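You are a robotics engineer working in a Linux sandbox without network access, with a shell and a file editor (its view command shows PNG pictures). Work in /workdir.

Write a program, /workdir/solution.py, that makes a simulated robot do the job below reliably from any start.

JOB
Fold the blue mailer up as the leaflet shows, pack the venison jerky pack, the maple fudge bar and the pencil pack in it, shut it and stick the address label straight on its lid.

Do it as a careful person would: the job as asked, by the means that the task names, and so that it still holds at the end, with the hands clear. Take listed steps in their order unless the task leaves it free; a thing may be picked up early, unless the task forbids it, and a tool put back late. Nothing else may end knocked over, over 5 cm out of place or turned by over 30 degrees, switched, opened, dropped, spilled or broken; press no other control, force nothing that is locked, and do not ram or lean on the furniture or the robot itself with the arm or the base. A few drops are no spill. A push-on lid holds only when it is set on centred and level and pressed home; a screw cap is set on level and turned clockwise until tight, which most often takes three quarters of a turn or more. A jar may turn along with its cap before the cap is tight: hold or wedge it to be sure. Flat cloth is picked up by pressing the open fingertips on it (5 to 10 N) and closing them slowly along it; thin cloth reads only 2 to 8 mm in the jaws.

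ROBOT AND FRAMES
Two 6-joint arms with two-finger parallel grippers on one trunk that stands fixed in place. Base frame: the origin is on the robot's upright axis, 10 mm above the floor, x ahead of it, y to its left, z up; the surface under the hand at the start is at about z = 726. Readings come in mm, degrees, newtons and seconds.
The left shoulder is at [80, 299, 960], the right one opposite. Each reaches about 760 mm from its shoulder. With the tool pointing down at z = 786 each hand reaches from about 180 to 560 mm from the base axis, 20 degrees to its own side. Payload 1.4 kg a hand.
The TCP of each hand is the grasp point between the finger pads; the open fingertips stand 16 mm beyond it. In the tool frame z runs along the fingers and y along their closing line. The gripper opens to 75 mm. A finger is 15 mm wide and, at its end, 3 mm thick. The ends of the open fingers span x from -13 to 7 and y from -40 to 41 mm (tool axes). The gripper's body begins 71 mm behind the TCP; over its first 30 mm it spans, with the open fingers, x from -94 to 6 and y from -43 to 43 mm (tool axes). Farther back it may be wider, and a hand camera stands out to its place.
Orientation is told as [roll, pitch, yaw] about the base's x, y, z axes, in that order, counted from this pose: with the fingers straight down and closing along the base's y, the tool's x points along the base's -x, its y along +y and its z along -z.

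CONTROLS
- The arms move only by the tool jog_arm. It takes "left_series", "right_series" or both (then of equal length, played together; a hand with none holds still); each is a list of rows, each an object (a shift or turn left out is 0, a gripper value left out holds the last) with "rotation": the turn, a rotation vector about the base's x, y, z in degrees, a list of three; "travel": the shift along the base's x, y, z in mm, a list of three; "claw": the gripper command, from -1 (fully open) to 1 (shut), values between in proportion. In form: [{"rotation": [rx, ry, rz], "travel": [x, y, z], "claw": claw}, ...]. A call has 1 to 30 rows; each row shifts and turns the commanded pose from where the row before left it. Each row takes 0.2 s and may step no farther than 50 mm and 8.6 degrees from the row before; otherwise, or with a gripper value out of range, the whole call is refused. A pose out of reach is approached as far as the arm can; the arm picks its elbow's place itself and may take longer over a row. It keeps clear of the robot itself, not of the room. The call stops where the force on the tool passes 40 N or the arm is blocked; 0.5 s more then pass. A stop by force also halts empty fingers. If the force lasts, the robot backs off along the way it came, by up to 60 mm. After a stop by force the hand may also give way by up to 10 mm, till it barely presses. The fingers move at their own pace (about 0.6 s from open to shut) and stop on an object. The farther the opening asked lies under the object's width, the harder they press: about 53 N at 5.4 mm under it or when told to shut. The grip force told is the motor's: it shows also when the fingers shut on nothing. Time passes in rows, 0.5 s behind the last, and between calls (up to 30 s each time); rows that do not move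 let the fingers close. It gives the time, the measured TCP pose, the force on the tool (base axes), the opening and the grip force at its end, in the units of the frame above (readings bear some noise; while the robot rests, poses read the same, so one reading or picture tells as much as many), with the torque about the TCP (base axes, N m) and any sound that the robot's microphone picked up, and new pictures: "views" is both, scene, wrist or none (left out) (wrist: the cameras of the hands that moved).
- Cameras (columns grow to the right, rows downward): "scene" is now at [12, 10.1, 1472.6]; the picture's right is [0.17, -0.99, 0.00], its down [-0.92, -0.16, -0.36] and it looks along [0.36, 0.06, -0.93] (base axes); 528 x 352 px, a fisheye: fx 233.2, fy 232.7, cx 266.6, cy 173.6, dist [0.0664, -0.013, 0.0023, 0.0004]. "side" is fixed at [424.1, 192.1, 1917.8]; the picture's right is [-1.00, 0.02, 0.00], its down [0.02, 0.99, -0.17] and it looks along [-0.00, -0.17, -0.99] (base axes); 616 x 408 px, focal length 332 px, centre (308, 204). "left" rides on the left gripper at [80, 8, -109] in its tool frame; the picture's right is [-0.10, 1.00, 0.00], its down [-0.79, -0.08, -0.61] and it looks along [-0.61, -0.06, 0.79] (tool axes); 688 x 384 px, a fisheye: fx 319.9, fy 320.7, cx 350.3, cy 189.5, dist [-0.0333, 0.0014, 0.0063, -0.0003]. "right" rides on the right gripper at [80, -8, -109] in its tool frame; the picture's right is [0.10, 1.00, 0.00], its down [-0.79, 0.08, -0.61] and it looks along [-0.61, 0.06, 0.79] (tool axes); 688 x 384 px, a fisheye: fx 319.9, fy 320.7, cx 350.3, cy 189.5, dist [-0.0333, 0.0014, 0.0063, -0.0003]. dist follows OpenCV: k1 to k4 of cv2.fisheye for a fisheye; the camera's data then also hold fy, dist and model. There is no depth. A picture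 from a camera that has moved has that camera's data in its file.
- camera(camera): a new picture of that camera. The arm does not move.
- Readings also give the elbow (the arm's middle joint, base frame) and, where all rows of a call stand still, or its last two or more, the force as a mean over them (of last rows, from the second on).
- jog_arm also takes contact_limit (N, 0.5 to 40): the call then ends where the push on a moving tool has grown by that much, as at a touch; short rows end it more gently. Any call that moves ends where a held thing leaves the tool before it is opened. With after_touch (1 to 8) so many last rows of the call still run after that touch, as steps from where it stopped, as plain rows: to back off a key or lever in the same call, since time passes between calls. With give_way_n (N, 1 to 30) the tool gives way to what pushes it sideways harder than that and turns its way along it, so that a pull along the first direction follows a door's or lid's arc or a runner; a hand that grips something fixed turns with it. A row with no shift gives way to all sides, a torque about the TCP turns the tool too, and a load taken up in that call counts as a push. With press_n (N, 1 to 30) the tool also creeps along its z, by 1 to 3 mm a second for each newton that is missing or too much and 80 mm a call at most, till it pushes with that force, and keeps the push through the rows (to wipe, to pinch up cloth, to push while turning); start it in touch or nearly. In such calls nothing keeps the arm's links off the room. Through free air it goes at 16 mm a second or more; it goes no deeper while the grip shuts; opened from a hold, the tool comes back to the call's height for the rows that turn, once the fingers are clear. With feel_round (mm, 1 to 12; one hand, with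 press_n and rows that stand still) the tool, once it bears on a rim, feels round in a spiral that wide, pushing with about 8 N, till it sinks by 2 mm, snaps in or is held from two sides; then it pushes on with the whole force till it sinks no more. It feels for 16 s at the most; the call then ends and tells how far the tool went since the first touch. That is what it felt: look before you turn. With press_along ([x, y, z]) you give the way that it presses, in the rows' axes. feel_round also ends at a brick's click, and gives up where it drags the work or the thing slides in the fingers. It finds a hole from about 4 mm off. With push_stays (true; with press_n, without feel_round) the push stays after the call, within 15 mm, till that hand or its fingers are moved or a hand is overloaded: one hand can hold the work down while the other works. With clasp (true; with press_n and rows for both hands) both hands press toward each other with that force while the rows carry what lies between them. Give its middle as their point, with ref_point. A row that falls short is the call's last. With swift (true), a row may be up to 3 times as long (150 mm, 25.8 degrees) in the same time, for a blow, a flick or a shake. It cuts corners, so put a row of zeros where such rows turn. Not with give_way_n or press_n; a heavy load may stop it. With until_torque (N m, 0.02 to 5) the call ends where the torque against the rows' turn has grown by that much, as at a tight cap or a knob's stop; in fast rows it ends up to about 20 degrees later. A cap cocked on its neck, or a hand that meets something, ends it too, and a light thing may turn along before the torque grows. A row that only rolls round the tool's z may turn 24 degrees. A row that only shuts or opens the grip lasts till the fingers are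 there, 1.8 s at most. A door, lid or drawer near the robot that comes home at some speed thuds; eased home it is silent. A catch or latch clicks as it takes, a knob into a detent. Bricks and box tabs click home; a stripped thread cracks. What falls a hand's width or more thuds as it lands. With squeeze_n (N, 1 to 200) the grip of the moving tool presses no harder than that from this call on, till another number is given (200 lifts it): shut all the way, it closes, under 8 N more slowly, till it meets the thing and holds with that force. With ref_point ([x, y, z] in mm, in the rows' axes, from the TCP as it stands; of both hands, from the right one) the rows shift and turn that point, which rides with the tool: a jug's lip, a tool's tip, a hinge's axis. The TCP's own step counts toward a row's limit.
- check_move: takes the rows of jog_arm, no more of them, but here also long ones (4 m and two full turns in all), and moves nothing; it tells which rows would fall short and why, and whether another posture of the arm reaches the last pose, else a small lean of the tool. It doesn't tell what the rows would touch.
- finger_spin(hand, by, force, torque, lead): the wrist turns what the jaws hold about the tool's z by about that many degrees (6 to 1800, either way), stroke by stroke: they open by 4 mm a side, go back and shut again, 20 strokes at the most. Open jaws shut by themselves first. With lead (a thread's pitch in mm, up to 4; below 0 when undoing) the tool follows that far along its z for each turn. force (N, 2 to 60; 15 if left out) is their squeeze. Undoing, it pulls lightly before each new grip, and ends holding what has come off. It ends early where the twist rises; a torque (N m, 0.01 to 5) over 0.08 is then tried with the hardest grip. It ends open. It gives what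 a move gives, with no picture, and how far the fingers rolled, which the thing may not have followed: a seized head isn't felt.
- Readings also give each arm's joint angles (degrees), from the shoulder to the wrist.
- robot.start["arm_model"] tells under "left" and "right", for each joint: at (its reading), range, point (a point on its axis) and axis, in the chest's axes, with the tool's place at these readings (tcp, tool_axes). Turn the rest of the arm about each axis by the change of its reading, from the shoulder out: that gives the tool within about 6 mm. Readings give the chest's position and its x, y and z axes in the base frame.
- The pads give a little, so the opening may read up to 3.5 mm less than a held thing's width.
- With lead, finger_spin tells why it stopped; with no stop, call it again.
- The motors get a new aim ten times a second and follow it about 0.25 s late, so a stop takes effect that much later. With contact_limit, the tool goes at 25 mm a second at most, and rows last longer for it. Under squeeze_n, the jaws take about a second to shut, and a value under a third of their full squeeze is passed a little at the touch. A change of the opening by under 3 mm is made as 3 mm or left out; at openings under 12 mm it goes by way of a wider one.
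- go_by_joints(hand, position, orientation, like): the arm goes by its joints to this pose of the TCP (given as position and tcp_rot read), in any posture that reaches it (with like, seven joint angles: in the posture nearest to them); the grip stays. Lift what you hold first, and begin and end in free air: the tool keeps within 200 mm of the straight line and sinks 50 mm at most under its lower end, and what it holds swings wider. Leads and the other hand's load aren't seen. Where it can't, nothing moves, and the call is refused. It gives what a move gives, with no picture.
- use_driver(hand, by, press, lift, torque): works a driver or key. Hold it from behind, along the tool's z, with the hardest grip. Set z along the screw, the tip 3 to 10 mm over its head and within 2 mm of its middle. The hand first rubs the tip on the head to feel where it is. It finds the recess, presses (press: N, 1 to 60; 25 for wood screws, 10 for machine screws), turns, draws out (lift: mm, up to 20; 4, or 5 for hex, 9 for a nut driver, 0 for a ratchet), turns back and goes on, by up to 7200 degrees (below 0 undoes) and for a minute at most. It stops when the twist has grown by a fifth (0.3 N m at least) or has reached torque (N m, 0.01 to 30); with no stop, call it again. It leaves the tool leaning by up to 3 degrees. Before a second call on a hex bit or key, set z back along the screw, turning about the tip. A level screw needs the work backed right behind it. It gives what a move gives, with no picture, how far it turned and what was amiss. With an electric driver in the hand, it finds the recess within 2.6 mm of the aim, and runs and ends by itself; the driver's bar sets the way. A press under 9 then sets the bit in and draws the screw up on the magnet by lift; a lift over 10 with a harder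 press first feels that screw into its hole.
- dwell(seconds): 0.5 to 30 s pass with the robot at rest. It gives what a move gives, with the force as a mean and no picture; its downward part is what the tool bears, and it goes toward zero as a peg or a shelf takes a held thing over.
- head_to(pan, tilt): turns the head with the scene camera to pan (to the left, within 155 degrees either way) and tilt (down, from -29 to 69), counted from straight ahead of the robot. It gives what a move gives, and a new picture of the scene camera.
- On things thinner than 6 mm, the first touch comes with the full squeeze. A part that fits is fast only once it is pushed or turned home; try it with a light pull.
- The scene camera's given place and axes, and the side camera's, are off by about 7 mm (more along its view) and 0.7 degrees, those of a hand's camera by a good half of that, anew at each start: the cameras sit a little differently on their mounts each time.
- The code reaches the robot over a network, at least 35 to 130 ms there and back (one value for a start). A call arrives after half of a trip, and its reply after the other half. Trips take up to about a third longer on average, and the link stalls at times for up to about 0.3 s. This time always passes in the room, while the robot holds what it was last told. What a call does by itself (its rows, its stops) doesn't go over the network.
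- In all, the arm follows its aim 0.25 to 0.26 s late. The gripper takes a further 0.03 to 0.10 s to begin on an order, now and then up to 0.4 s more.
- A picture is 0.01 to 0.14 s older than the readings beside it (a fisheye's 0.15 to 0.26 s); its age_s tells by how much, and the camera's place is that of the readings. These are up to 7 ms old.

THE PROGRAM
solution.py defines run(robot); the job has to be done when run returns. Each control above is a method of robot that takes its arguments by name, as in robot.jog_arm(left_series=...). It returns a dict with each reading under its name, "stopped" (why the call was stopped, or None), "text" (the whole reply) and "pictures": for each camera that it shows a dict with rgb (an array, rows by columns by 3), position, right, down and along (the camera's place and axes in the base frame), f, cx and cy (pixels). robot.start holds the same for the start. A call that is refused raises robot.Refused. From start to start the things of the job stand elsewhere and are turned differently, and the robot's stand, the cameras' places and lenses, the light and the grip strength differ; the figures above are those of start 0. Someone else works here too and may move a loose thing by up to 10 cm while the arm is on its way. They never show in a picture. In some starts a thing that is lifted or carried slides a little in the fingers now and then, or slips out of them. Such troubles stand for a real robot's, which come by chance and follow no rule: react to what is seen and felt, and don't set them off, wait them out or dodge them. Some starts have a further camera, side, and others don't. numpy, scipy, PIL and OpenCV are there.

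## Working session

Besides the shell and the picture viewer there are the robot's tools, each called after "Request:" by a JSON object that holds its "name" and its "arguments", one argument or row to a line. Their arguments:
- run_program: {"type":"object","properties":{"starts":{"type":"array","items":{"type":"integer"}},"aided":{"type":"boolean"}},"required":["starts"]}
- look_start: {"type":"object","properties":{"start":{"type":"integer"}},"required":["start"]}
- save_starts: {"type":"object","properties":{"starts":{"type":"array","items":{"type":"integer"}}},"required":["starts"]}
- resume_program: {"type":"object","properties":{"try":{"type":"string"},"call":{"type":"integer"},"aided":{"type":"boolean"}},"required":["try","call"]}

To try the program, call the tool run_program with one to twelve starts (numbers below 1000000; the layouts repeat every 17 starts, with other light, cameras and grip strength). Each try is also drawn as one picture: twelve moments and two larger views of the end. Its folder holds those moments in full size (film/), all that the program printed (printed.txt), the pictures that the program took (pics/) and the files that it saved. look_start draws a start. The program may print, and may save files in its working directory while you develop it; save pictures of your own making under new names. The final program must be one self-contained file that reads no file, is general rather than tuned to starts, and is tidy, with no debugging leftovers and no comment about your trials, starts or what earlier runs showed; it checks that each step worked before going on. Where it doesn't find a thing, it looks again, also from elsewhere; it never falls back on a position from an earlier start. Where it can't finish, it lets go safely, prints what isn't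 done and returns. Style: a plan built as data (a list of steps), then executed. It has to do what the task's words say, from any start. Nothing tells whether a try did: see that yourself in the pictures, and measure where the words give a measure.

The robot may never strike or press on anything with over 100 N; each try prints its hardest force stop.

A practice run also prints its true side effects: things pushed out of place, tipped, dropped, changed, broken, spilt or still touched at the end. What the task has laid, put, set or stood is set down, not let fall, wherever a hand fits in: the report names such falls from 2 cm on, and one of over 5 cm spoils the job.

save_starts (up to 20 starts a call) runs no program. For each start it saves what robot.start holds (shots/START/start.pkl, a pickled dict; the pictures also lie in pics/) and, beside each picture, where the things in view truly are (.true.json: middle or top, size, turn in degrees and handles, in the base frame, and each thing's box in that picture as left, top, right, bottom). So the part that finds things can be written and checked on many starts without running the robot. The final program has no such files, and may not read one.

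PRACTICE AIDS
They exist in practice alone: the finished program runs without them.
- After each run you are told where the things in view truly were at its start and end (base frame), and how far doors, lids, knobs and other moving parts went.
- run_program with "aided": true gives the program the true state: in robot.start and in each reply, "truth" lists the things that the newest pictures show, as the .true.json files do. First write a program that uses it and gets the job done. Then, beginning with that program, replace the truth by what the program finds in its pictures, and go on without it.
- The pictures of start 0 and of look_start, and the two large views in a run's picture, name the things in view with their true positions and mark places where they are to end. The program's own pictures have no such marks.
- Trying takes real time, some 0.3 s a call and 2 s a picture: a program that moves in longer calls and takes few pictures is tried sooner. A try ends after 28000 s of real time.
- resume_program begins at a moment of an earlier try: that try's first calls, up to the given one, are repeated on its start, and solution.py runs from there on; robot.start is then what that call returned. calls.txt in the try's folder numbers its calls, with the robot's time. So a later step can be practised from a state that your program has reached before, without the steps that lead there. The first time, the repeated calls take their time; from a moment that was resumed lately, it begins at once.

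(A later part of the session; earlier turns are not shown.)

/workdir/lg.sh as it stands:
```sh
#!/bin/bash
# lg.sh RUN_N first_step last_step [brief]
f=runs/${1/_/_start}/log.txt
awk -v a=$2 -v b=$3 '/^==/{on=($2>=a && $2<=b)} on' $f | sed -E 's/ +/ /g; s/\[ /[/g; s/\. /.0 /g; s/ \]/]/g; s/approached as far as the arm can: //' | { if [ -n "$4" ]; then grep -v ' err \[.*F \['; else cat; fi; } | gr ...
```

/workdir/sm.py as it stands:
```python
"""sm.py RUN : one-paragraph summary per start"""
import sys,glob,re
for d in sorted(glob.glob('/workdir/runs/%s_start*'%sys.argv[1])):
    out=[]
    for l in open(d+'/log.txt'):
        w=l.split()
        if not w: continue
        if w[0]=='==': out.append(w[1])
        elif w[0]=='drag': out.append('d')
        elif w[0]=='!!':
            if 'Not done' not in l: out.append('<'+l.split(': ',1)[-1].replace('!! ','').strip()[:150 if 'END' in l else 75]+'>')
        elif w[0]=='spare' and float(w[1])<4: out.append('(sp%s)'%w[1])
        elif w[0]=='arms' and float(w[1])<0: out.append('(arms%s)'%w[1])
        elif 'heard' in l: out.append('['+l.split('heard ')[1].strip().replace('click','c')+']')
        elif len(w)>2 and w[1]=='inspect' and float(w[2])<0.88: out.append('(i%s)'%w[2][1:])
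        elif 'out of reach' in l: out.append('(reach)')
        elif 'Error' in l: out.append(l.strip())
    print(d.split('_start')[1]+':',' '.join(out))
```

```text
truly, parts that move: blue mailer right lid wing turns from 90 (shut) to 0 (open) degrees: 0 at the start, -1.2 to 93 on the way, 89.2 at the end; blue mailer right back ear turns from 90 (shut) to 0 (open) degrees: 0 at the start, 0 to 147.6 on the way, 89.5 at the end; blue mailer tuck flap turns from 90 (shut) to 0 (open) degrees: -0 at the start, -4.7 to 113.9 on the way, 88.4 at the end; blue mailer right inner wall turns from 90 (shut) to 0 (open) degrees: 0 at the start, 0 to 105.3 on the way, 88.2 at the end; blue mailer lid turns from 90 (shut) to 0 (open) degrees: -0 at the start, -2.3 to 91.3 on the way, 91.3 at the end; blue mailer right wall top turns from 90 (shut) to 0 (open) degrees: 0 at the start, 0 to 99.2 on the way, 91.3 at the end; blue mailer right outer wall turns from 90 (shut) to 0 (open) degrees: -0 at the start, -0 to 90.3 on the way, 89.6 at the end; blue mailer back wall turns from 90 (shut) to 0 (open) degrees: -0 at the start, -0 to 92.3 on the way, 91 at the end

start 2011: the program ran to its end; ended at 955 s after 494 calls; force stops 0; side effects: none; picture: runs/091_start2011/film.png
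truly, at the start (base frame, mm): blue mailer middle [339.0, -25.0, 733.0], turned -73.0 degrees; venison jerky pack middle [484.0, 369.0, 743.0], turned -4.0 degrees; blue mailer inside top [343.0, -24.0, 734.0], turned -73.0 degrees; maple fudge bar middle [492.0, 448.0, 743.0], turned -6.0 degrees; pencil pack middle [500.0, 528.0, 743.0], turned -8.0 degrees; address label middle [428.0, -342.0, 806.0], turned -65.0 degrees; blue mailer front wall middle [248.0, -53.0, 733.0], turned to 0.0 degrees (shut 90.0, open 0.0); blue mailer left front ear middle [213.0, 64.0, 733.0], turned to -0.0 degrees (shut 90.0, open 0.0); blue mailer left outer wall middle [299.0, 104.0, 733.0], turned to -0.0 degrees (shut 90.0, open 0.0); blue mailer right front ear middle [284.0, -168.0, 733.0], turned to -0.0 degrees (shut 90.0, open 0.0); blue mailer left inner wall middle [276.0, 180.0, 733.0], turned to 0.0 degrees (shut 90.0, open 0.0); blue mailer back wall middle [430.0, 3.0, 733.0], turned to -0.0 degrees (shut 90.0, open 0.0); blue mailer right outer wall middle [378.0, -154.0, 733.0], turned to -0.0 degrees (shut 90.0, open 0.0); blue mailer left wall top middle [288.0, 142.0, 733.0], turned to 0.0 degrees (shut 90.0, open 0.0); blue mailer left back ear middle [393.0, 119.0, 733.0], turned to 0.0 degrees (shut 90.0, open 0.0); blue mailer right wall top middle [390.0, -192.0, 733.0], turned to 0.0 degrees (shut 90.0, open 0.0)
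truly, at the end (base frame, mm): blue mailer middle [435.0, 19.0, 733.0], turned -78.0 degrees; venison jerky pack middle [441.0, 20.0, 742.0], turned -78.0 degrees; blue mailer inside top [439.0, 19.0, 734.0], turned -78.0 degrees; maple fudge bar middle [441.0, 21.0, 758.0], turned -78.0 degrees; pencil pack middle [439.0, 18.0, 774.0], turned -78.0 degrees; address label middle [439.0, -6.0, 805.0], turned -78.0 degrees; label feeder middle [465.0, -326.0, 769.0], turned -65.0 degrees; treat tray middle [492.0, 448.0, 736.0], turned -6.0 degrees; blue mailer left wall top middle [416.0, 112.0, 806.0], turned to 89.5 degrees (shut 90.0, open 0.0); blue mailer right wall top middle [454.0, -75.0, 806.0], turned to 90.3 degrees (shut 90.0, open 0.0); blue mailer left outer wall middle [415.0, 115.0, 769.0], turned to 89.6 degrees (shut 90.0, open 0.0); blue mailer right front ear middle [422.0, -81.0, 768.0], turned to 89.5 degrees (shut 90.0, open 0.0); blue mailer left back ear middle [447.0, 118.0, 767.0], turned to 89.5 degrees (shut 90.0, open 0.0); blue mailer left lid wing middle [419.0, 105.0, 776.0], turned to 89.2 degrees (shut 90.0, open 0.0); blue mailer left inner wall middle [416.0, 108.0, 770.0], turned to 89.9 degrees (shut 90.0, open 0.0); blue mailer right outer wall middle [454.0, -78.0, 769.0], turned to 89.6 degrees (shut 90.0, open 0.0)
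truly, parts that move: blue mailer front wall turns from 90 (shut) to 0 (open) degrees: 0 at the start, 0 to 146.1 on the way, 89.4 at the end; blue mailer left front ear turns from 90 (shut) to 0 (open) degrees: -0 at the start, -26.1 to 143.7 on the way, 89.5 at the end; blue mailer left outer wall turns from 90 (shut) to 0 (open) degrees: -0 at the start, -0 to 90.3 on the way, 89.6 at the end; blue mailer right front ear turns from 90 (shut) to 0 (open) degrees: -0 at the start, -26.1 to 144.2 on the way, 89.5 at the end; blue mailer left inner wall turns from 90 (shut) to 0 (open) degrees: 0 at the start, 0 to 110.5 on the way, 89.9 at the end; blue mailer back wall turns from 90 (shut) to 0 (open) degrees: -0 at the start, -0 to 92.1 on the way, 90.9 at the end; blue mailer right outer wall turns from 90 (shut) to 0 (open) degrees: -0 at the start, -0 to 90.3 on the way, 89.6 at the end; blue mailer left wall top turns from 90 (shut) to 0 (open) degrees: 0 at the start, 0 to 92.4 on the way, 89.5 at the end

start 2004: the program ran to its end; ended at 720 s after 368 calls; force stops 0; side effects: none; picture: runs/091_start2004/film.png
truly, at the start (base frame, mm): blue mailer middle [423.0, -9.0, 739.0], turned -82.0 degrees; venison jerky pack middle [531.0, 293.0, 749.0], turned -62.0 degrees; blue mailer inside top [427.0, -9.0, 740.0], turned -82.0 degrees; maple fudge bar middle [603.0, 328.0, 749.0], turned -64.0 degrees; pencil pack middle [675.0, 363.0, 749.0], turned -66.0 degrees; address label middle [422.0, -466.0, 812.0], turned -98.0 degrees; blue mailer front wall middle [329.0, -23.0, 739.0], turned to 0.0 degrees (shut 90.0, open 0.0); blue mailer right front ear middle [347.0, -143.0, 739.0], turned to -0.0 degrees (shut 90.0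, open 0.0); blue mailer left front ear middle [313.0, 98.0, 739.0], turned to -0.0 degrees (shut 90.0, open 0.0); blue mailer right outer wall middle [442.0, -143.0, 739.0], turned to -0.0 degrees (shut 90.0, open 0.0); blue mailer right wall top middle [447.0, -183.0, 739.0], turned to 0.0 degrees (shut 90.0, open 0.0); blue mailer right inner wall middle [453.0, -222.0, 739.0], turned to 0.0 degrees (shut 90.0, open 0.0); blue mailer left outer wall middle [404.0, 124.0, 739.0], turned to -0.0 degrees (shut 90.0, open 0.0); blue mailer back wall middle [518.0, 4.0, 739.0], turned to -0.0 degrees (shut 90.0, open 0.0); blue mailer right back ear middle [533.0, -117.0, 739.0], turned to 0.0 degrees (shut 90.0, open 0.0); blue mailer left wall top middle [399.0, 164.0, 739.0], turned to 0.0 degrees (shut 90.0, open 0.0)
truly, at the end (base frame, mm): blue mailer middle [422.0, -9.0, 739.0], turned -91.0 degrees; venison jerky pack middle [430.0, -8.0, 748.0], turned -90.0 degrees; blue mailer inside top [426.0, -9.0, 740.0], turned -91.0 degrees; maple fudge bar middle [429.0, -10.0, 764.0], turned -92.0 degrees; pencil pack middle [675.0, 363.0, 749.0], turned -66.0 degrees; address label middle [422.0, -466.0, 812.0], turned -98.0 degrees; label feeder middle [462.0, -472.0, 775.0], turned -98.0 degrees
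truly, parts that move: blue mailer front wall turns from 90 (shut) to 0 (open) degrees: 0 at the start, 0 to 147.9 on the way, 89.2 at the end; blue mailer right front ear turns from 90 (shut) to 0 (open) degrees: -0 at the start, -30.5 to 143.7 on the way, 89.5 at the end; blue mailer left front ear turns from 90 (shut) to 0 (open) degrees: -0 at the start, -30.5 to 143.7 on the way, 89.5 at the end; blue mailer right outer wall turns from 90 (shut) to 0 (open) degrees: -0 at the start, -0 to 90.3 on the way, 89.6 at the end; blue mailer right wall top turns from 90 (shut) to 0 (open) degrees: 0 at the start, 0 to 98.4 on the way, 92.5 at the end; blue mailer right inner wall turns from 90 (shut) to 0 (open) degrees: 0 at the start, 0 to 108.2 on the way, 86.9 at the end; blue mailer left outer wall turns from 90 (shut) to 0 (open) degrees: -0 at the start, -0 to 90.3 on the way, 89.6 at the end; blue mailer back wall turns from 90 (shut) to 0 (open) degrees: -0 at the start, -0 to 92.3 on the way, 90.2 at the end

start 2010: the program ran to its end; ended at 934 s after 476 calls; force stops 0; side effects: none; picture: runs/091_start2010/film.png
truly, at the start (base frame, mm): blue mailer middle [418.0, 33.0, 738.0], turned -85.0 degrees; venison jerky pack middle [652.0, 446.0, 749.0], turned 113.0 degrees; blue mailer inside top [422.0, 34.0, 740.0], turned -85.0 degrees; maple fudge bar middle [577.0, 417.0, 749.0], turned 111.0 degrees; pencil pack middle [502.0, 389.0, 749.0], turned 109.0 degrees; address label middle [393.0, -334.0, 812.0], turned -126.0 degrees; label feeder middle [425.0, -358.0, 774.0], turned -126.0 degrees; blue mailer right inner wall middle [435.0, -180.0, 738.0], turned to 0.0 degrees (shut 90.0, open 0.0); blue mailer right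 wall top middle [432.0, -141.0, 738.0], turned to 0.0 degrees (shut 90.0, open 0.0); blue mailer right front ear middle [334.0, -95.0, 738.0], turned to -0.0 degrees (shut 90.0, open 0.0); blue mailer right outer wall middle [429.0, -101.0, 738.0], turned to -0.0 degrees (shut 90.0, open 0.0); treat tray middle [577.0, 417.0, 741.0], turned 111.0 degrees; blue mailer left inner wall middle [400.0, 247.0, 738.0], turned to 0.0 degrees (shut 90.0, open 0.0)
truly, at the end (base frame, mm): blue mailer middle [430.0, 25.0, 738.0], turned -85.0 degrees; venison jerky pack middle [436.0, 25.0, 764.0], turned 95.0 degrees; blue mailer inside top [434.0, 25.0, 740.0], turned -85.0 degrees; maple fudge bar middle [435.0, 26.0, 748.0], turned 94.0 degrees; pencil pack middle [436.0, 24.0, 780.0], turned -85.0 degrees; address label middle [432.0, 2.0, 811.0], turned -86.0 degrees; label feeder middle [425.0, -358.0, 774.0], turned -126.0 degrees; blue mailer left wall top middle [421.0, 120.0, 811.0], turned to 91.0 degrees (shut 90.0, open 0.0); blue mailer right wall top middle [438.0, -70.0, 811.0], turned to 91.7 degrees (shut 90.0, open 0.0); treat tray middle [577.0, 417.0, 741.0], turned 111.0 degrees; blue mailer left outer wall middle [421.0, 123.0, 775.0], turned to 89.6 degrees (shut 90.0, open 0.0); blue mailer right front ear middle [405.0, -73.0, 774.0], turned to 89.5 degrees (shut 90.0, open 0.0); blue mailer left lid wing middle [424.0, 112.0, 782.0], turned to 88.9 degrees (shut 90.0, open 0.0); blue mailer left front ear middle [389.0, 117.0, 774.0], turned to 89.5 degrees (shut 90.0, open 0.0); blue mailer left inner wall middle [422.0, 116.0, 775.0], turned to 88.7 degrees (shut 90.0, open 0.0); blue mailer left back ear middle [453.0, 122.0, 773.0], turned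 to 89.5 degrees (shut 90.0, open 0.0)
truly, parts that move: blue mailer right inner wall turns from 90 (shut) to 0 (open) degrees: 0 at the start, 0 to 107.1 on the way, 87.7 at the end; blue mailer right wall top turns from 90 (shut) to 0 (open) degrees: 0 at the start, 0 to 98.9 on the way, 91.7 at the end; blue mailer right front ear turns from 90 (shut) to 0 (open) degrees: -0 at the start, -27.9 to 143.5 on the way, 89.5 at the end; blue mailer right outer wall turns from 90 (shut) to 0 (open) degrees: -0 at the start, -0 to 90.3 on the way, 89.6 at the end; blue mailer left inner wall turns from 90 (shut) to 0 (open) degrees: 0 at the start, 0 to 108.9 on the way, 88.7 at the end; blue mailer left wall top turns from 90 (shut) to 0 (open) degrees: 0 at the start, 0 to 92 on the way, 91 at the end; blue mailer left front ear turns from 90 (shut) to 0 (open) degrees: -0 at the start, -27.9 to 143.7 on the way, 89.5 at the end; blue mailer left outer wall turns from 90 (shut) to 0 (open) degrees: -0 at the start, -0 to 90.3 on the way, 89.6 at the end

start 2013: the program ran to its end; ended at 940 s after 477 calls; force stops 0; side effects: none; picture: runs/091_start2013/film.png
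truly, at the start (base frame, mm): blue mailer middle [384.0, -113.0, 741.0], turned -109.0 degrees; venison jerky pack middle [284.0, 289.0, 752.0], turned -82.0 degrees; blue mailer inside top [388.0, -114.0, 743.0], turned -109.0 degrees; maple fudge bar middle [363.0, 296.0, 752.0], turned -84.0 degrees; pencil pack middle [443.0, 304.0, 752.0], turned -86.0 degrees; address label middle [378.0, -419.0, 815.0], turned -78.0 degrees; blue mailer front wall middle [294.0, -82.0, 741.0], turned to 0.0 degrees (shut 90.0, open 0.0); blue mailer right front ear middle [256.0, -198.0, 741.0], turned to -0.0 degrees (shut 90.0, open 0.0); blue mailer right outer wall middle [340.0, -241.0, 741.0], turned to -0.0 degrees (shut 90.0, open 0.0); blue mailer right wall top middle [327.0, -279.0, 741.0], turned to 0.0 degrees (shut 90.0, open 0.0); blue mailer left front ear middle [334.0, 32.0, 741.0], turned to -0.0 degrees (shut 90.0, open 0.0); blue mailer back wall middle [474.0, -144.0, 741.0], turned to -0.0 degrees (shut 90.0, open 0.0); blue mailer right back ear middle [434.0, -258.0, 741.0], turned to 0.0 degrees (shut 90.0, open 0.0); blue mailer right inner wall middle [315.0, -316.0, 741.0], turned to 0.0 degrees (shut 90.0, open 0.0); blue mailer left outer wall middle [427.0, 15.0, 741.0], turned to -0.0 degrees (shut 90.0, open 0.0); blue mailer left wall top middle [440.0, 52.0, 741.0], turned to 0.0 degrees (shut 90.0, open 0.0)
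truly, at the end (base frame, mm): blue mailer middle [416.0, -16.0, 741.0], turned -89.0 degrees; venison jerky pack middle [425.0, -14.0, 751.0], turned 91.0 degrees; blue mailer inside top [420.0, -16.0, 743.0], turned -89.0 degrees; maple fudge bar middle [427.0, -17.0, 767.0], turned 91.0 degrees; pencil pack middle [425.0, -16.0, 783.0], turned 91.0 degrees; address label middle [407.0, -42.0, 814.0], turned -90.0 degrees; label feeder middle [418.0, -410.0, 777.0], turned -78.0 degrees; treat tray middle [363.0, 296.0, 744.0], turned -84.0 degrees; blue mailer right wall top middle [418.0, -111.0, 814.0], turned to 91.0 degrees (shut 90.0, open 0.0); blue mailer left wall top middle [415.0, 79.0, 814.0], turned to 93.2 degrees (shut 90.0, open 0.0); blue mailer right outer wall middle [418.0, -114.0, 778.0], turned to 89.6 degrees (shut 90.0, open 0.0); blue mailer left outer wall middle [414.0, 83.0, 778.0], turned to 89.6 degrees (shut 90.0, open 0.0); blue mailer right front ear middle [385.0, -111.0, 777.0], turned to 89.5 degrees (shut 90.0, open 0.0); blue mailer left front ear middle [382.0, 79.0, 777.0], turned to 89.5 degrees (shut 90.0, open 0.0); blue mailer right lid wing middle [420.0, -103.0, 785.0], turned to 89.2 degrees (shut 90.0, open 0.0); blue mailer right inner wall middle [418.0, -107.0, 778.0], turned to 88.4 degrees (shut 90.0, open 0.0)
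truly, parts that move: blue mailer front wall turns from 90 (shut) to 0 (open) degrees: 0 at the start, 0 to 153 on the way, 89.3 at the end; blue mailer right front ear turns from 90 (shut) to 0 (open) degrees: -0 at the start, -50.8 to 143.8 on the way, 89.5 at the end; blue mailer right outer wall turns from 90 (shut) to 0 (open) degrees: -0 at the start, -0.3 to 90.3 on the way, 89.6 at the end; blue mailer right wall top turns from 90 (shut) to 0 (open) degrees: 0 at the start, 0 to 99.2 on the way, 91 at the end; blue mailer left front ear turns from 90 (shut) to 0 (open) degrees: -0 at the start, -50.8 to 143.2 on the way, 89.5 at the end; blue mailer back wall turns from 90 (shut) to 0 (open) degrees: -0 at the start, -0 to 92.3 on the way, 91 at the end; blue mailer right back ear turns from 90 (shut) to 0 (open) degrees: 0 at the start, 0 to 147.3 on the way, 89.5 at the end; blue mailer right inner wall turns from 90 (shut) to 0 (open) degrees: 0 at the start, 0 to 105.1 on the way, 88.4 at the end

start 2014: the program ran to its end; ended at 1010 s after 504 calls; force stops 0; side effects: none; picture: runs/091_start2014/film.png
truly, at the start (base frame, mm): blue mailer middle [438.0, -55.0, 732.0], turned -113.0 degrees; venison jerky pack middle [423.0, 403.0, 743.0], turned 164.0 degrees; blue mailer inside top [442.0, -56.0, 734.0], turned -113.0 degrees; maple fudge bar middle [398.0, 326.0, 743.0], turned 162.0 degrees; pencil pack middle [374.0, 250.0, 743.0], turned 160.0 degrees; address label middle [448.0, -411.0, 806.0], turned -120.0 degrees; blue mailer right front ear middle [304.0, -129.0, 732.0], turned to -0.0 degrees (shut 90.0, open 0.0); blue mailer front wall middle [351.0, -17.0, 732.0], turned to 0.0 degrees (shut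 90.0, open 0.0); blue mailer right outer wall middle [385.0, -179.0, 732.0], turned to -0.0 degrees (shut 90.0, open 0.0); blue mailer right wall top middle [369.0, -215.0, 732.0], turned to 0.0 degrees (shut 90.0, open 0.0); blue mailer right inner wall middle [354.0, -252.0, 732.0], turned to 0.0 degrees (shut 90.0, open 0.0); blue mailer right back ear middle [477.0, -203.0, 732.0], turned to 0.0 degrees (shut 90.0, open 0.0); blue mailer back wall middle [526.0, -92.0, 732.0], turned to -0.0 degrees (shut 90.0, open 0.0); blue mailer left front ear middle [399.0, 94.0, 732.0], turned to -0.0 degrees (shut 90.0, open 0.0); blue mailer left outer wall middle [491.0, 69.0, 732.0], turned to -0.0 degrees (shut 90.0, open 0.0); treat tray middle [398.0, 326.0, 735.0], turned 162.0 degrees
truly, at the end (base frame, mm): blue mailer middle [420.0, -8.0, 732.0], turned -87.0 degrees; venison jerky pack middle [427.0, -11.0, 742.0], turned 93.0 degrees; blue mailer inside top [424.0, -8.0, 734.0], turned -87.0 degrees; maple fudge bar middle [425.0, -12.0, 758.0], turned 93.0 degrees; address label middle [417.0, -30.0, 804.0], turned -88.0 degrees; treat tray middle [398.0, 326.0, 735.0], turned 162.0 degrees; label feeder middle [484.0, -431.0, 768.0], turned -120.0 degrees; blue mailer left wall top middle [414.0, 87.0, 805.0], turned to 90.4 degrees (shut 90.0, open 0.0); blue mailer right wall top middle [425.0, -103.0, 805.0], turned to 91.1 degrees (shut 90.0, open 0.0); blue mailer left outer wall middle [414.0, 90.0, 769.0], turned to 89.6 degrees (shut 90.0, open 0.0); blue mailer right front ear middle [393.0, -105.0, 768.0], turned to 89.5 degrees (shut 90.0, open 0.0); blue mailer right outer wall middle [426.0, -107.0, 769.0], turned to 89.6 degrees (shut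 90.0, open 0.0); blue mailer left front ear middle [381.0, 85.0, 768.0], turned to 89.5 degrees (shut 90.0, open 0.0); blue mailer left lid wing middle [416.0, 79.0, 776.0], turned to 89.0 degrees (shut 90.0, open 0.0); blue mailer left inner wall middle [414.0, 83.0, 769.0], turned to 89.2 degrees (shut 90.0, open 0.0); blue mailer left back ear middle [446.0, 89.0, 767.0], turned to 89.5 degrees (shut 90.0, open 0.0)
truly, parts that move: blue mailer right front ear turns from 90 (shut) to 0 (open) degrees: -0 at the start, -22.4 to 143.6 on the way, 89.5 at the end; blue mailer front wall turns from 90 (shut) to 0 (open) degrees: 0 at the start, 0 to 144.8 on the way, 89.4 at the end; blue mailer right outer wall turns from 90 (shut) to 0 (open) degrees: -0 at the start, -0 to 90.3 on the way, 89.6 at the end; blue mailer right wall top turns from 90 (shut) to 0 (open) degrees: 0 at the start, 0 to 99.2 on the way, 91.1 at the end; blue mailer right inner wall turns from 90 (shut) to 0 (open) degrees: 0 at the start, 0 to 105.4 on the way, 88.4 at the end; blue mailer right back ear turns from 90 (shut) to 0 (open) degrees: 0 at the start, 0 to 145.8 on the way, 89.5 at the end; blue mailer back wall turns from 90 (shut) to 0 (open) degrees: -0 at the start, -0 to 92.3 on the way, 90.9 at the end; blue mailer left front ear turns from 90 (shut) to 0 (open) degrees: -0 at the start, -22.4 to 144.2 on the way, 89.5 at the end

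start 2015: the program ran to its end; ended at 997 s after 505 calls; force stops 0; side effects: none; picture: runs/091_start2015/film.png
truly, at the start (base frame, mm): blue mailer middle [424.0, -51.0, 735.0], turned -81.0 degrees; venison jerky pack middle [502.0, 322.0, 746.0], turned -91.0 degrees; blue mailer inside top [428.0, -50.0, 737.0], turned -81.0 degrees; maple fudge bar middle [582.0, 319.0, 746.0], turned -93.0 degrees; pencil pack middle [662.0, 315.0, 746.0], turned -95.0 degrees; address label middle [437.0, -421.0, 809.0], turned -116.0 degrees; blue mailer front wall middle [330.0, -66.0, 735.0], turned to 0.0 degrees (shut 90.0, open 0.0); blue mailer left inner wall middle [390.0, 160.0, 735.0], turned to 0.0 degrees (shut 90.0, open 0.0); blue mailer right front ear middle [351.0, -186.0, 735.0], turned to -0.0 degrees (shut 90.0, open 0.0); blue mailer left wall top middle [396.0, 121.0, 735.0], turned to 0.0 degrees (shut 90.0, open 0.0); blue mailer left front ear middle [312.0, 54.0, 735.0], turned to -0.0 degrees (shut 90.0, open 0.0); blue mailer right outer wall middle [446.0, -184.0, 735.0], turned to -0.0 degrees (shut 90.0, open 0.0); blue mailer left outer wall middle [402.0, 82.0, 735.0], turned to -0.0 degrees (shut 90.0, open 0.0); blue mailer right wall top middle [452.0, -224.0, 735.0], turned to 0.0 degrees (shut 90.0, open 0.0); blue mailer left back ear middle [498.0, 84.0, 735.0], turned to 0.0 degrees (shut 90.0, open 0.0); blue mailer back wall middle [519.0, -36.0, 735.0], turned to -0.0 degrees (shut 90.0, open 0.0)
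truly, at the end (base frame, mm): blue mailer middle [420.0, -21.0, 735.0], turned -90.0 degrees; venison jerky pack middle [429.0, -14.0, 745.0], turned 89.0 degrees; blue mailer inside top [424.0, -21.0, 737.0], turned -90.0 degrees; maple fudge bar middle [428.0, -22.0, 761.0], turned -91.0 degrees; pencil pack middle [427.0, -19.0, 777.0], turned -90.0 degrees; address label middle [416.0, -44.0, 808.0], turned -91.0 degrees; label feeder middle [473.0, -438.0, 771.0], turned -116.0 degrees; blue mailer right wall top middle [419.0, -116.0, 808.0], turned to 90.1 degrees (shut 90.0, open 0.0); blue mailer left wall top middle [420.0, 74.0, 808.0], turned to 90.0 degrees (shut 90.0, open 0.0); treat tray middle [583.0, 319.0, 738.0], turned -93.0 degrees; blue mailer right outer wall middle [419.0, -120.0, 772.0], turned to 89.6 degrees (shut 90.0, open 0.0); blue mailer left outer wall middle [421.0, 77.0, 772.0], turned to 89.6 degrees (shut 90.0, open 0.0); blue mailer right front ear middle [386.0, -116.0, 771.0], turned to 89.5 degrees (shut 90.0, open 0.0); blue mailer left front ear middle [388.0, 74.0, 771.0], turned to 89.5 degrees (shut 90.0, open 0.0); blue mailer right lid wing middle [421.0, -109.0, 779.0], turned to 89.2 degrees (shut 90.0, open 0.0); blue mailer right inner wall middle [419.0, -113.0, 772.0], turned to 89.4 degrees (shut 90.0, open 0.0)
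truly, parts that move: blue mailer front wall turns from 90 (shut) to 0 (open) degrees: 0 at the start, 0 to 149.4 on the way, 89.3 at the end; blue mailer left inner wall turns from 90 (shut) to 0 (open) degrees: 0 at the start, 0 to 110 on the way, 89.4 at the end; blue mailer right front ear turns from 90 (shut) to 0 (open) degrees: -0 at the start, -37.1 to 143.6 on the way, 89.5 at the end; blue mailer left wall top turns from 90 (shut) to 0 (open) degrees: 0 at the start, 0 to 93.7 on the way, 90 at the end; blue mailer left front ear turns from 90 (shut) to 0 (open) degrees: -0 at the start, -37.1 to 143.2 on the way, 89.5 at the end; blue mailer right outer wall turns from 90 (shut) to 0 (open) degrees: -0 at the start, -0 to 90.3 on the way, 89.6 at the end; blue mailer left outer wall turns from 90 (shut) to 0 (open) degrees: -0 at the start, -0 to 90.3 on the way, 89.6 at the end; blue mailer right wall top turns from 90 (shut) to 0 (open) degrees: 0 at the start, 0 to 98.7 on the way, 90.1 at the end

start 2016: the program ran to its end; ended at 961 s after 479 calls; force stops 0; side effects: none; picture: runs/091_start2016/film.png
truly, at the start (base frame, mm): blue mailer middle [439.0, -34.0, 729.0], turned -80.0 degrees; venison jerky pack middle [525.0, 415.0, 739.0], turned 120.0 degrees; blue mailer inside top [443.0, -33.0, 730.0], turned -80.0 degrees; maple fudge bar middle [454.0, 378.0, 739.0], turned 118.0 degrees; pencil pack middle [383.0, 341.0, 739.0], turned 116.0 degrees; address label middle [376.0, -412.0, 802.0], turned -98.0 degrees; blue mailer front wall middle [346.0, -50.0, 729.0], turned to 0.0 degrees (shut 90.0, open 0.0); blue mailer right front ear middle [367.0, -169.0, 729.0], turned to -0.0 degrees (shut 90.0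, open 0.0); blue mailer right outer wall middle [462.0, -167.0, 729.0], turned to -0.0 degrees (shut 90.0, open 0.0); blue mailer left front ear middle [326.0, 70.0, 729.0], turned to -0.0 degrees (shut 90.0, open 0.0); blue mailer right wall top middle [469.0, -206.0, 729.0], turned to 0.0 degrees (shut 90.0, open 0.0); blue mailer left outer wall middle [417.0, 99.0, 729.0], turned to -0.0 degrees (shut 90.0, open 0.0); blue mailer right inner wall middle [475.0, -245.0, 729.0], turned to 0.0 degrees (shut 90.0, open 0.0); blue mailer back wall middle [534.0, -18.0, 729.0], turned to -0.0 degrees (shut 90.0, open 0.0); blue mailer right back ear middle [552.0, -138.0, 729.0], turned to 0.0 degrees (shut 90.0, open 0.0); treat tray middle [454.0, 378.0, 732.0], turned 118.0 degrees
truly, at the end (base frame, mm): blue mailer middle [421.0, 19.0, 729.0], turned -84.0 degrees; venison jerky pack middle [429.0, 19.0, 738.0], turned 96.0 degrees; blue mailer inside top [425.0, 20.0, 730.0], turned -84.0 degrees; maple fudge bar middle [426.0, 27.0, 754.0], turned -84.0 degrees; pencil pack middle [425.0, 25.0, 770.0], turned -84.0 degrees; address label middle [420.0, -8.0, 801.0], turned -85.0 degrees; label feeder middle [416.0, -418.0, 765.0], turned -98.0 degrees; treat tray middle [454.0, 378.0, 732.0], turned 118.0 degrees; blue mailer left wall top middle [412.0, 114.0, 802.0], turned to 90.4 degrees (shut 90.0, open 0.0); blue mailer right wall top middle [430.0, -76.0, 802.0], turned to 91.3 degrees (shut 90.0, open 0.0); blue mailer left outer wall middle [411.0, 117.0, 765.0], turned to 89.6 degrees (shut 90.0, open 0.0); blue mailer left lid wing middle [414.0, 107.0, 772.0], turned to 88.7 degrees (shut 90.0, open 0.0); blue mailer left inner wall middle [412.0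, 110.0, 766.0], turned to 89.6 degrees (shut 90.0, open 0.0); blue mailer left front ear middle [379.0, 111.0, 764.0], turned to 89.5 degrees (shut 90.0, open 0.0); blue mailer left back ear middle [444.0, 117.0, 763.0], turned to 89.5 degrees (shut 90.0, open 0.0); blue mailer right front ear middle [397.0, -79.0, 764.0], turned to 89.5 degrees (shut 90.0, open 0.0)
truly, parts that move: blue mailer front wall turns from 90 (shut) to 0 (open) degrees: 0 at the start, 0 to 146.8 on the way, 89.4 at the end; blue mailer right front ear turns from 90 (shut) to 0 (open) degrees: -0 at the start, -27.9 to 143.4 on the way, 89.5 at the end; blue mailer right outer wall turns from 90 (shut) to 0 (open) degrees: -0 at the start, -0.4 to 90.3 on the way, 89.6 at the end; blue mailer left front ear turns from 90 (shut) to 0 (open) degrees: -0 at the start, -27.9 to 143.1 on the way, 89.5 at the end; blue mailer right wall top turns from 90 (shut) to 0 (open) degrees: 0 at the start, 0 to 99.1 on the way, 91.3 at the end; blue mailer left outer wall turns from 90 (shut) to 0 (open) degrees: -0 at the start, -0 to 90.3 on the way, 89.6 at the end; blue mailer right inner wall turns from 90 (shut) to 0 (open) degrees: 0 at the start, 0 to 100.7 on the way, 88.2 at the end; blue mailer back wall turns from 90 (shut) to 0 (open) degrees: -0 at the start, -0 to 91.4 on the way, 90.9 at the end

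start 2018: the program ran to its end; ended at 1210 s after 595 calls; force stops 1, the hardest at 42 N; side effects: none; picture: runs/091_start2018/film.png
truly, at the start (base frame, mm): blue mailer middle [262.0, -180.0, 744.0], turned -84.0 degrees; venison jerky pack middle [415.0, 198.0, 754.0], turned -14.0 degrees; blue mailer inside top [266.0, -179.0, 745.0], turned -84.0 degrees; maple fudge bar middle [437.0, 275.0, 754.0], turned -16.0 degrees; pencil pack middle [460.0, 352.0, 754.0], turned -18.0 degrees; address label middle [295.0, -488.0, 817.0], turned -96.0 degrees; blue mailer back wall middle [357.0, -169.0, 744.0], turned to -0.0 degrees (shut 90.0, open 0.0); blue mailer right back ear middle [369.0, -290.0, 744.0], turned to 0.0 degrees (shut 90.0, open 0.0); blue mailer left inner wall middle [238.0, 33.0, 744.0], turned to 0.0 degrees (shut 90.0, open 0.0); blue mailer right outer wall middle [277.0, -314.0, 744.0], turned to -0.0 degrees (shut 90.0, open 0.0); blue mailer left wall top middle [242.0, -6.0, 744.0], turned to 0.0 degrees (shut 90.0, open 0.0); blue mailer left back ear middle [342.0, -48.0, 744.0], turned to 0.0 degrees (shut 90.0, open 0.0); blue mailer lid middle [450.0, -158.0, 744.0], turned to -0.0 degrees (shut 90.0, open 0.0); blue mailer right lid wing middle [463.0, -272.0, 744.0], turned to 0.0 degrees (shut 90.0, open 0.0); blue mailer left outer wall middle [247.0, -46.0, 744.0], turned to -0.0 degrees (shut 90.0, open 0.0); blue mailer right wall top middle [281.0, -353.0, 744.0], turned to 0.0 degrees (shut 90.0, open 0.0)
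truly, at the end (base frame, mm): blue mailer middle [421.0, -13.0, 744.0], turned -88.0 degrees; venison jerky pack middle [429.0, -14.0, 753.0], turned -88.0 degrees; blue mailer inside top [425.0, -12.0, 745.0], turned -88.0 degrees; pencil pack middle [428.0, -13.0, 785.0], turned -87.0 degrees; address label middle [418.0, -40.0, 816.0], turned -89.0 degrees; treat tray middle [437.0, 275.0, 747.0], turned -16.0 degrees; label feeder middle [335.0, -492.0, 780.0], turned -96.0 degrees; blue mailer left wall top middle [418.0, 83.0, 817.0], turned to 90.2 degrees (shut 90.0, open 0.0); blue mailer right wall top middle [424.0, -108.0, 817.0], turned to 90.5 degrees (shut 90.0, open 0.0); blue mailer left outer wall middle [418.0, 86.0, 780.0], turned to 89.6 degrees (shut 90.0, open 0.0); blue mailer right outer wall middle [425.0, -111.0, 780.0], turned to 89.6 degrees (shut 90.0, open 0.0); blue mailer right front ear middle [392.0, -109.0, 779.0], turned to 89.5 degrees (shut 90.0, open 0.0); blue mailer left front ear middle [385.0, 81.0, 779.0], turned to 89.5 degrees (shut 90.0, open 0.0); blue mailer left lid wing middle [419.0, 75.0, 787.0], turned to 89.2 degrees (shut 90.0, open 0.0); blue mailer left inner wall middle [418.0, 79.0, 781.0], turned to 89.2 degrees (shut 90.0, open 0.0); blue mailer right inner wall middle [424.0, -104.0, 781.0], turned to 88.9 degrees (shut 90.0, open 0.0)
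truly, parts that move: blue mailer back wall turns from 90 (shut) to 0 (open) degrees: -0 at the start, -0 to 91.7 on the way, 91 at the end; blue mailer right back ear turns from 90 (shut) to 0 (open) degrees: 0 at the start, 0 to 148.4 on the way, 89.5 at the end; blue mailer left inner wall turns from 90 (shut) to 0 (open) degrees: 0 at the start, 0 to 111.2 on the way, 89.2 at the end; blue mailer right outer wall turns from 90 (shut) to 0 (open) degrees: -0 at the start, -0.7 to 90.3 on the way, 89.6 at the end; blue mailer left wall top turns from 90 (shut) to 0 (open) degrees: 0 at the start, 0 to 92.8 on the way, 90.2 at the end; blue mailer left back ear turns from 90 (shut) to 0 (open) degrees: 0 at the start, 0 to 145.9 on the way, 89.5 at the end; blue mailer lid turns from 90 (shut) to 0 (open) degrees: -0 at the start, -1.3 to 91.5 on the way, 91.3 at the end; blue mailer right lid wing turns from 90 (shut) to 0 (open) degrees: 0 at the start, -1.7 to 89.6 on the way, 89.2 at the end

start 2025: the program ran to its end; ended at 1093 s after 540 calls; force stops 0; side effects: none; picture: runs/091_start2025/film.png
truly, at the start (base frame, mm): blue mailer middle [453.0, -109.0, 741.0], turned -42.0 degrees; venison jerky pack middle [606.0, 253.0, 752.0], turned 99.0 degrees; blue mailer inside top [456.0, -106.0, 743.0], turned -42.0 degrees; maple fudge bar middle [527.0, 243.0, 752.0], turned 97.0 degrees; pencil pack middle [448.0, 234.0, 752.0], turned 95.0 degrees; address label middle [404.0, -452.0, 815.0], turned -102.0 degrees; blue mailer left front ear middle [300.0, -96.0, 741.0], turned to -0.0 degrees (shut 90.0, open 0.0); blue mailer left outer wall middle [354.0, -17.0, 741.0], turned to -0.0 degrees (shut 90.0, open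 0.0); blue mailer front wall middle [389.0, -179.0, 741.0], turned to 0.0 degrees (shut 90.0, open 0.0); blue mailer left wall top middle [324.0, 10.0, 741.0], turned to 0.0 degrees (shut 90.0, open 0.0); blue mailer left inner wall middle [295.0, 36.0, 741.0], turned to 0.0 degrees (shut 90.0, open 0.0); blue mailer left back ear middle [427.0, 43.0, 741.0], turned to 0.0 degrees (shut 90.0, open 0.0); blue mailer back wall middle [518.0, -38.0, 741.0], turned to -0.0 degrees (shut 90.0, open 0.0); blue mailer right front ear middle [479.0, -260.0, 741.0], turned to -0.0 degrees (shut 90.0, open 0.0); blue mailer right outer wall middle [553.0, -200.0, 741.0], turned to -0.0 degrees (shut 90.0, open 0.0); blue mailer left lid wing middle [497.0, 108.0, 741.0], turned to 0.0 degrees (shut 90.0, open 0.0)
truly, at the end (base frame, mm): blue mailer middle [421.0, -29.0, 741.0], turned -92.0 degrees; venison jerky pack middle [427.0, -27.0, 751.0], turned 88.0 degrees; blue mailer inside top [425.0, -29.0, 743.0], turned -92.0 degrees; maple fudge bar middle [426.0, -31.0, 767.0], turned 87.0 degrees; pencil pack middle [429.0, -24.0, 783.0], turned -92.0 degrees; address label middle [416.0, -53.0, 814.0], turned -93.0 degrees; label feeder middle [444.0, -460.0, 777.0], turned -101.0 degrees; treat tray middle [527.0, 243.0, 744.0], turned 97.0 degrees; blue mailer left wall top middle [423.0, 67.0, 814.0], turned to 90.3 degrees (shut 90.0, open 0.0); blue mailer right wall top middle [418.0, -124.0, 814.0], turned to 90.4 degrees (shut 90.0, open 0.0); blue mailer left outer wall middle [424.0, 70.0, 778.0], turned to 89.6 degrees (shut 90.0, open 0.0); blue mailer left front ear middle [391.0, 67.0, 777.0], turned to 89.5 degrees (shut 90.0, open 0.0); blue mailer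 right outer wall middle [418.0, -127.0, 778.0], turned to 89.6 degrees (shut 90.0, open 0.0); blue mailer left lid wing middle [425.0, 59.0, 785.0], turned to 89.2 degrees (shut 90.0, open 0.0); blue mailer left inner wall middle [423.0, 63.0, 778.0], turned to 89.1 degrees (shut 90.0, open 0.0); blue mailer right lid wing middle [420.0, -116.0, 785.0], turned to 89.2 degrees (shut 90.0, open 0.0)
truly, parts that move: blue mailer left front ear turns from 90 (shut) to 0 (open) degrees: -0 at the start, -29.1 to 143.6 on the way, 89.5 at the end; blue mailer left outer wall turns from 90 (shut) to 0 (open) degrees: -0 at the start, -0 to 90.3 on the way, 89.6 at the end; blue mailer front wall turns from 90 (shut) to 0 (open) degrees: 0 at the start, 0 to 147.6 on the way, 89.3 at the end; blue mailer left wall top turns from 90 (shut) to 0 (open) degrees: 0 at the start, 0 to 93.7 on the way, 90.3 at the end; blue mailer left inner wall turns from 90 (shut) to 0 (open) degrees: 0 at the start, 0 to 110.4 on the way, 89.1 at the end; blue mailer left back ear turns from 90 (shut) to 0 (open) degrees: 0 at the start, 0 to 148.7 on the way, 89.5 at the end; blue mailer back wall turns from 90 (shut) to 0 (open) degrees: -0 at the start, -0 to 92.3 on the way, 91 at the end; blue mailer right front ear turns from 90 (shut) to 0 (open) degrees: -0 at the start, -29.1 to 144.2 on the way, 89.5 at the end
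```

```bash
cd /workdir && python3 sm.py 091
```

```text
2000: 0 1 2 3 4 5 6 7 8 9 d [c, c] 11 [c, c] 13 14 15 16 d 17 18 19 <settle right 402 [-6.3  0.1  4.4]> 21 <END t882 clicks 2 ven[1, 7, 10] y0 t0 map[0, 7, 26] y0 t0 pen[1, 7, 42] y0 t0 add[21, 0, 73] y0 t2>
2001: 0 1 d d 2 d <stopped in row 3 (right hand): the force on the tool passed its limit at 40> <settle left 137 [-7.7  5.3 -0.1]> <settle right 139 [8.8 6.2 4.6]> 2 d d 3 d d 4 d 5 d 6 7 8 9 d [c, c] 11 d [c, c] 13 14 15 16 d 17 <settle right 549 [-4.   3.1 -5.7]> 18 19 21 <END t1253 clicks 2 ven[0, 6, 10] y0 t0 map[0, 2, 26] y0 t0 pen[1, 5, 42] y0 t0 add[25, -2, 73] y-2 t2>
2004: 0 1 2 3 4 d 5 6 7 8 9 [c, c] (reach) <settle left 248 [-0.5 -1.6 -0.9]> 11 [c, c] 13 14 15 <the pencil pack is not where it was> 15 <the pencil pack is not where it was> 15 <the pencil pack is not where it was> 15 <the pencil pack is not where it was> <halt>
2007: 0 1 d 2 3 d 4 5 6 7 8 9 d [c, c] 11 d [c, c] 13 14 15 16 d 17 18 19 21 <END t978 clicks 2 ven[0, 8, 9] y1 t0 map[1, 7, 25] y1 t0 pen[4, 6, 41] y0 t0 add[25, 0, 72] y-1 t2>
2010: 0 1 2 3 4 5 6 7 8 9 [c, c] (reach) <settle left 233 [-0.1  2.  -0.1]> 11 d [c, c] 13 13 13 15 16 d 17 18 19 21 <END t934 clicks 2 ven[0, 5, 26] y0 t0 map[0, 5, 10] y-1 t0 pen[1, 5, 42] y0 t0 add[23, 0, 73] y-1 t2>
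2011: 0 1 d 2 3 4 d 5 6 7 8 9 [c, c] 11 [c, c] 13 14 15 16 d 17 18 19 21 d <END t955 clicks 2 ven[0, 6, 9] y0 t0 map[0, 6, 25] y0 t0 pen[1, 3, 41] y0 t0 add[25, -1, 72] y0 t2>
2013: 0 1 2 3 d 4 5 6 7 8 9 d [c, c] 11 d [c, c] 13 14 15 16 d 17 18 19 21 <END t940 clicks 2 ven[-1, 9, 10] y0 t0 map[1, 10, 26] y0 t0 pen[0, 8, 42] y0 t0 add[25, -9, 73] y-1 t2>
2014: 0 1 2 3 d 4 5 5 6 7 8 9 d [c, c] 11 d [c, c] 13 14 15 16 d 17 18 19 21 <END t1010 clicks 2 ven[3, 6, 10] y0 t0 map[4, 4, 26] y0 t0 pen[1, 3, 42] y0 t0 add[21, -4, 72] y-1 t2>
2015: 0 1 d 2 3 4 5 6 7 8 9 [c, c] 11 [c, c] 13 14 15 <the pencil pack is not where it was> 15 15 <the left hand does not hold the pencil pack> 15 16 d 17 18 19 21 <END t997 clicks 2 ven[-6, 9, 10] y-1 t0 map[1, 8, 26] y-1 t0 pen[-1, 7, 42] y0 t0 add[23, -4, 73] y-1 t2>
2016: 0 1 d 2 3 4 5 6 7 8 9 d [c, c] 11 d [c, c] 13 14 15 16 d 17 18 19 21 <END t961 clicks 2 ven[0, 7, 9] y0 t0 map[-7, 5, 25] y0 t0 pen[-5, 4, 41] y0 t0 add[26, -3, 72] y-1 t2>
2018: 0 1 d d 2 d 3 d d (sp-1) 4 d 5 (reach) <settle right 240 [-1.3 -0.7 -2.1]> 5 (reach) <stopped in row 7 (right hand): the force on the tool passed its limit at 42> 5 <settle right 258 [7.3 1.1 4.3]> (reach) <settle right 266 [ 0.1  1.2 -0.5]> 6 7 8 9 d [c, c] 11 d [c, c] 13 14 15 16 d <the mailer is not where it was> 16 17 18 19 21 <END t1210 clicks 2 ven[1, 7, 9] y0 t0 map[0, 6, 25] y1 t0 pen[0, 6, 41] y1 t0 add[26, -3, 72] y-1 t2>
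2025: 0 1 d 2 3 4 d d 5 6 7 d 8 9 d [c, c] 11 d [c, c] 13 14 <the maple fudge bar is not where it was> 14 15 16 d 17 18 19 21 <END t1093 clicks 2 ven[-2, 5, 10] y0 t0 map[1, 5, 26] y-1 t0 pen[-5, 7, 42] y0 t0 add[24, -4, 73] y-1 t2>
```

```bash
cd /workdir && ./lg.sh 091_2004 13 15 b | cut -c1-220 | head -120
```

```text
== 13 pack the venison jerky pack call 280 t562
 spare 50 lying 92
 282 spot venis l [0.0 1.0 -0.6]
 284 spot venis l [0.3 0.3 -0.5]
 286 veni[531, 292, 749] y-62 t0
 288 veni[523, 308, 856] y-62 t0
 289 veni[400, 178, 858] y-91 t12
 291 peek [424.7 -9.4 735.5 -91.1] err [0.7 0.6 -2.5 -0.1] riw 90/87 fit 0.95
 292 veni[425, -13, 857] y-91 t12
 293 veni[430, -9, 762] y-91 t12
 294 veni[431, -9, 753] y-91 t12
 295 veni[431, -8, 748] y-90 t0 blue[423, -10, 739] y-91 t0
 296 veni[430, -8, 748] y-91 t0 blue[422, -9, 739] y-91 t0
 302 inspect 0.94 [421.9 -8.8 735.5 -90.9] err [-0.1 0.2 -2.5 0.1] riw 90/87 fit 0.96
== 14 pack the maple fudge bar call 302 t592
 spare 85 lying 93
 304 spot maple l [-0.8 4.3 -0.2]
 306 spot maple l [-0.0 1.5 -0.2]
 308 mapl[605, 328, 749] y-65 t0
 310 mapl[577, 359, 849] y-65 t1
 311 mapl[398, 180, 854] y-92 t6
 313 peek [423.0 -9.1 735.5 -90.9] err [1.0 -0.1 -2.5 0.1] riw 90/87 fit 0.96
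 314 mapl[426, -14, 852] y-92 t7
 315 mapl[429, -10, 776] y-91 t6
 316 mapl[429, -10, 766] y-92 t7 veni[430, -8, 748] y-90 t0
 317 mapl[429, -10, 764] y-92 t0
 324 inspect 0.94 [422.1 -9.0 735.5 -90.9] err [0.1 0.0 -2.5 0.1] riw 90/87 fit 0.95
== 15 pack the pencil pack call 324 t623
 spare 85 lying 93
 326 spot penci l None
 329 spot venis s None
 329 spot maple s [10.8 0.4 0.7]
 329 spot penci s [1.4 2.7 -0.7]
 329 spot addre s [2.9 -0.7 0.9]
!! pack the pencil pack: the pencil pack is not where it was
 337 inspect 0.94 [422.2 -8.1 735.5 -90.8] err [0.2 0.9 -2.5 0.2] riw 90/87 fit 0.95
== 15 pack the pencil pack call 337 t650
 spare 85 lying 93
 339 spot penci l None
 342 spot venis s None
 342 spot maple s [10.8 0.4 0.7]
 342 spot penci s [1.3 2.6 -0.5]
 342 spot addre s [2.9 -0.7 0.9]
!! pack the pencil pack: the pencil pack is not where it was
 350 inspect 0.94 [422.2 -8.5 735.5 -90.8] err [0.2 0.5 -2.5 0.2] riw 90/87 fit 0.95
== 15 pack the pencil pack call 350 t678
 spare 85 lying 93
 352 spot penci l None
 355 spot venis s None
 355 spot maple s [10.8 0.4 0.7]
 355 spot penci s [1.0 2.5 0.9]
 355 spot addre s [2.9 -0.7 0.8]
!! pack the pencil pack: the pencil pack is not where it was
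 363 inspect 0.94 [422.1 -8.5 735.5 -90.9] err [0.1 0.5 -2.5 0.1] riw 90/87 fit 0.95
== 15 pack the pencil pack call 363 t706
 spare 85 lying 93
 365 spot penci l None
 368 spot venis s None
 368 spot maple s [11.2 1.2 2.2]
 368 spot penci s [1.4 2.6 -1.0]
 368 spot addre s [2.9 -0.6 0.8]
!! pack the pencil pack: the pencil pack is not where it was
!! halt
```

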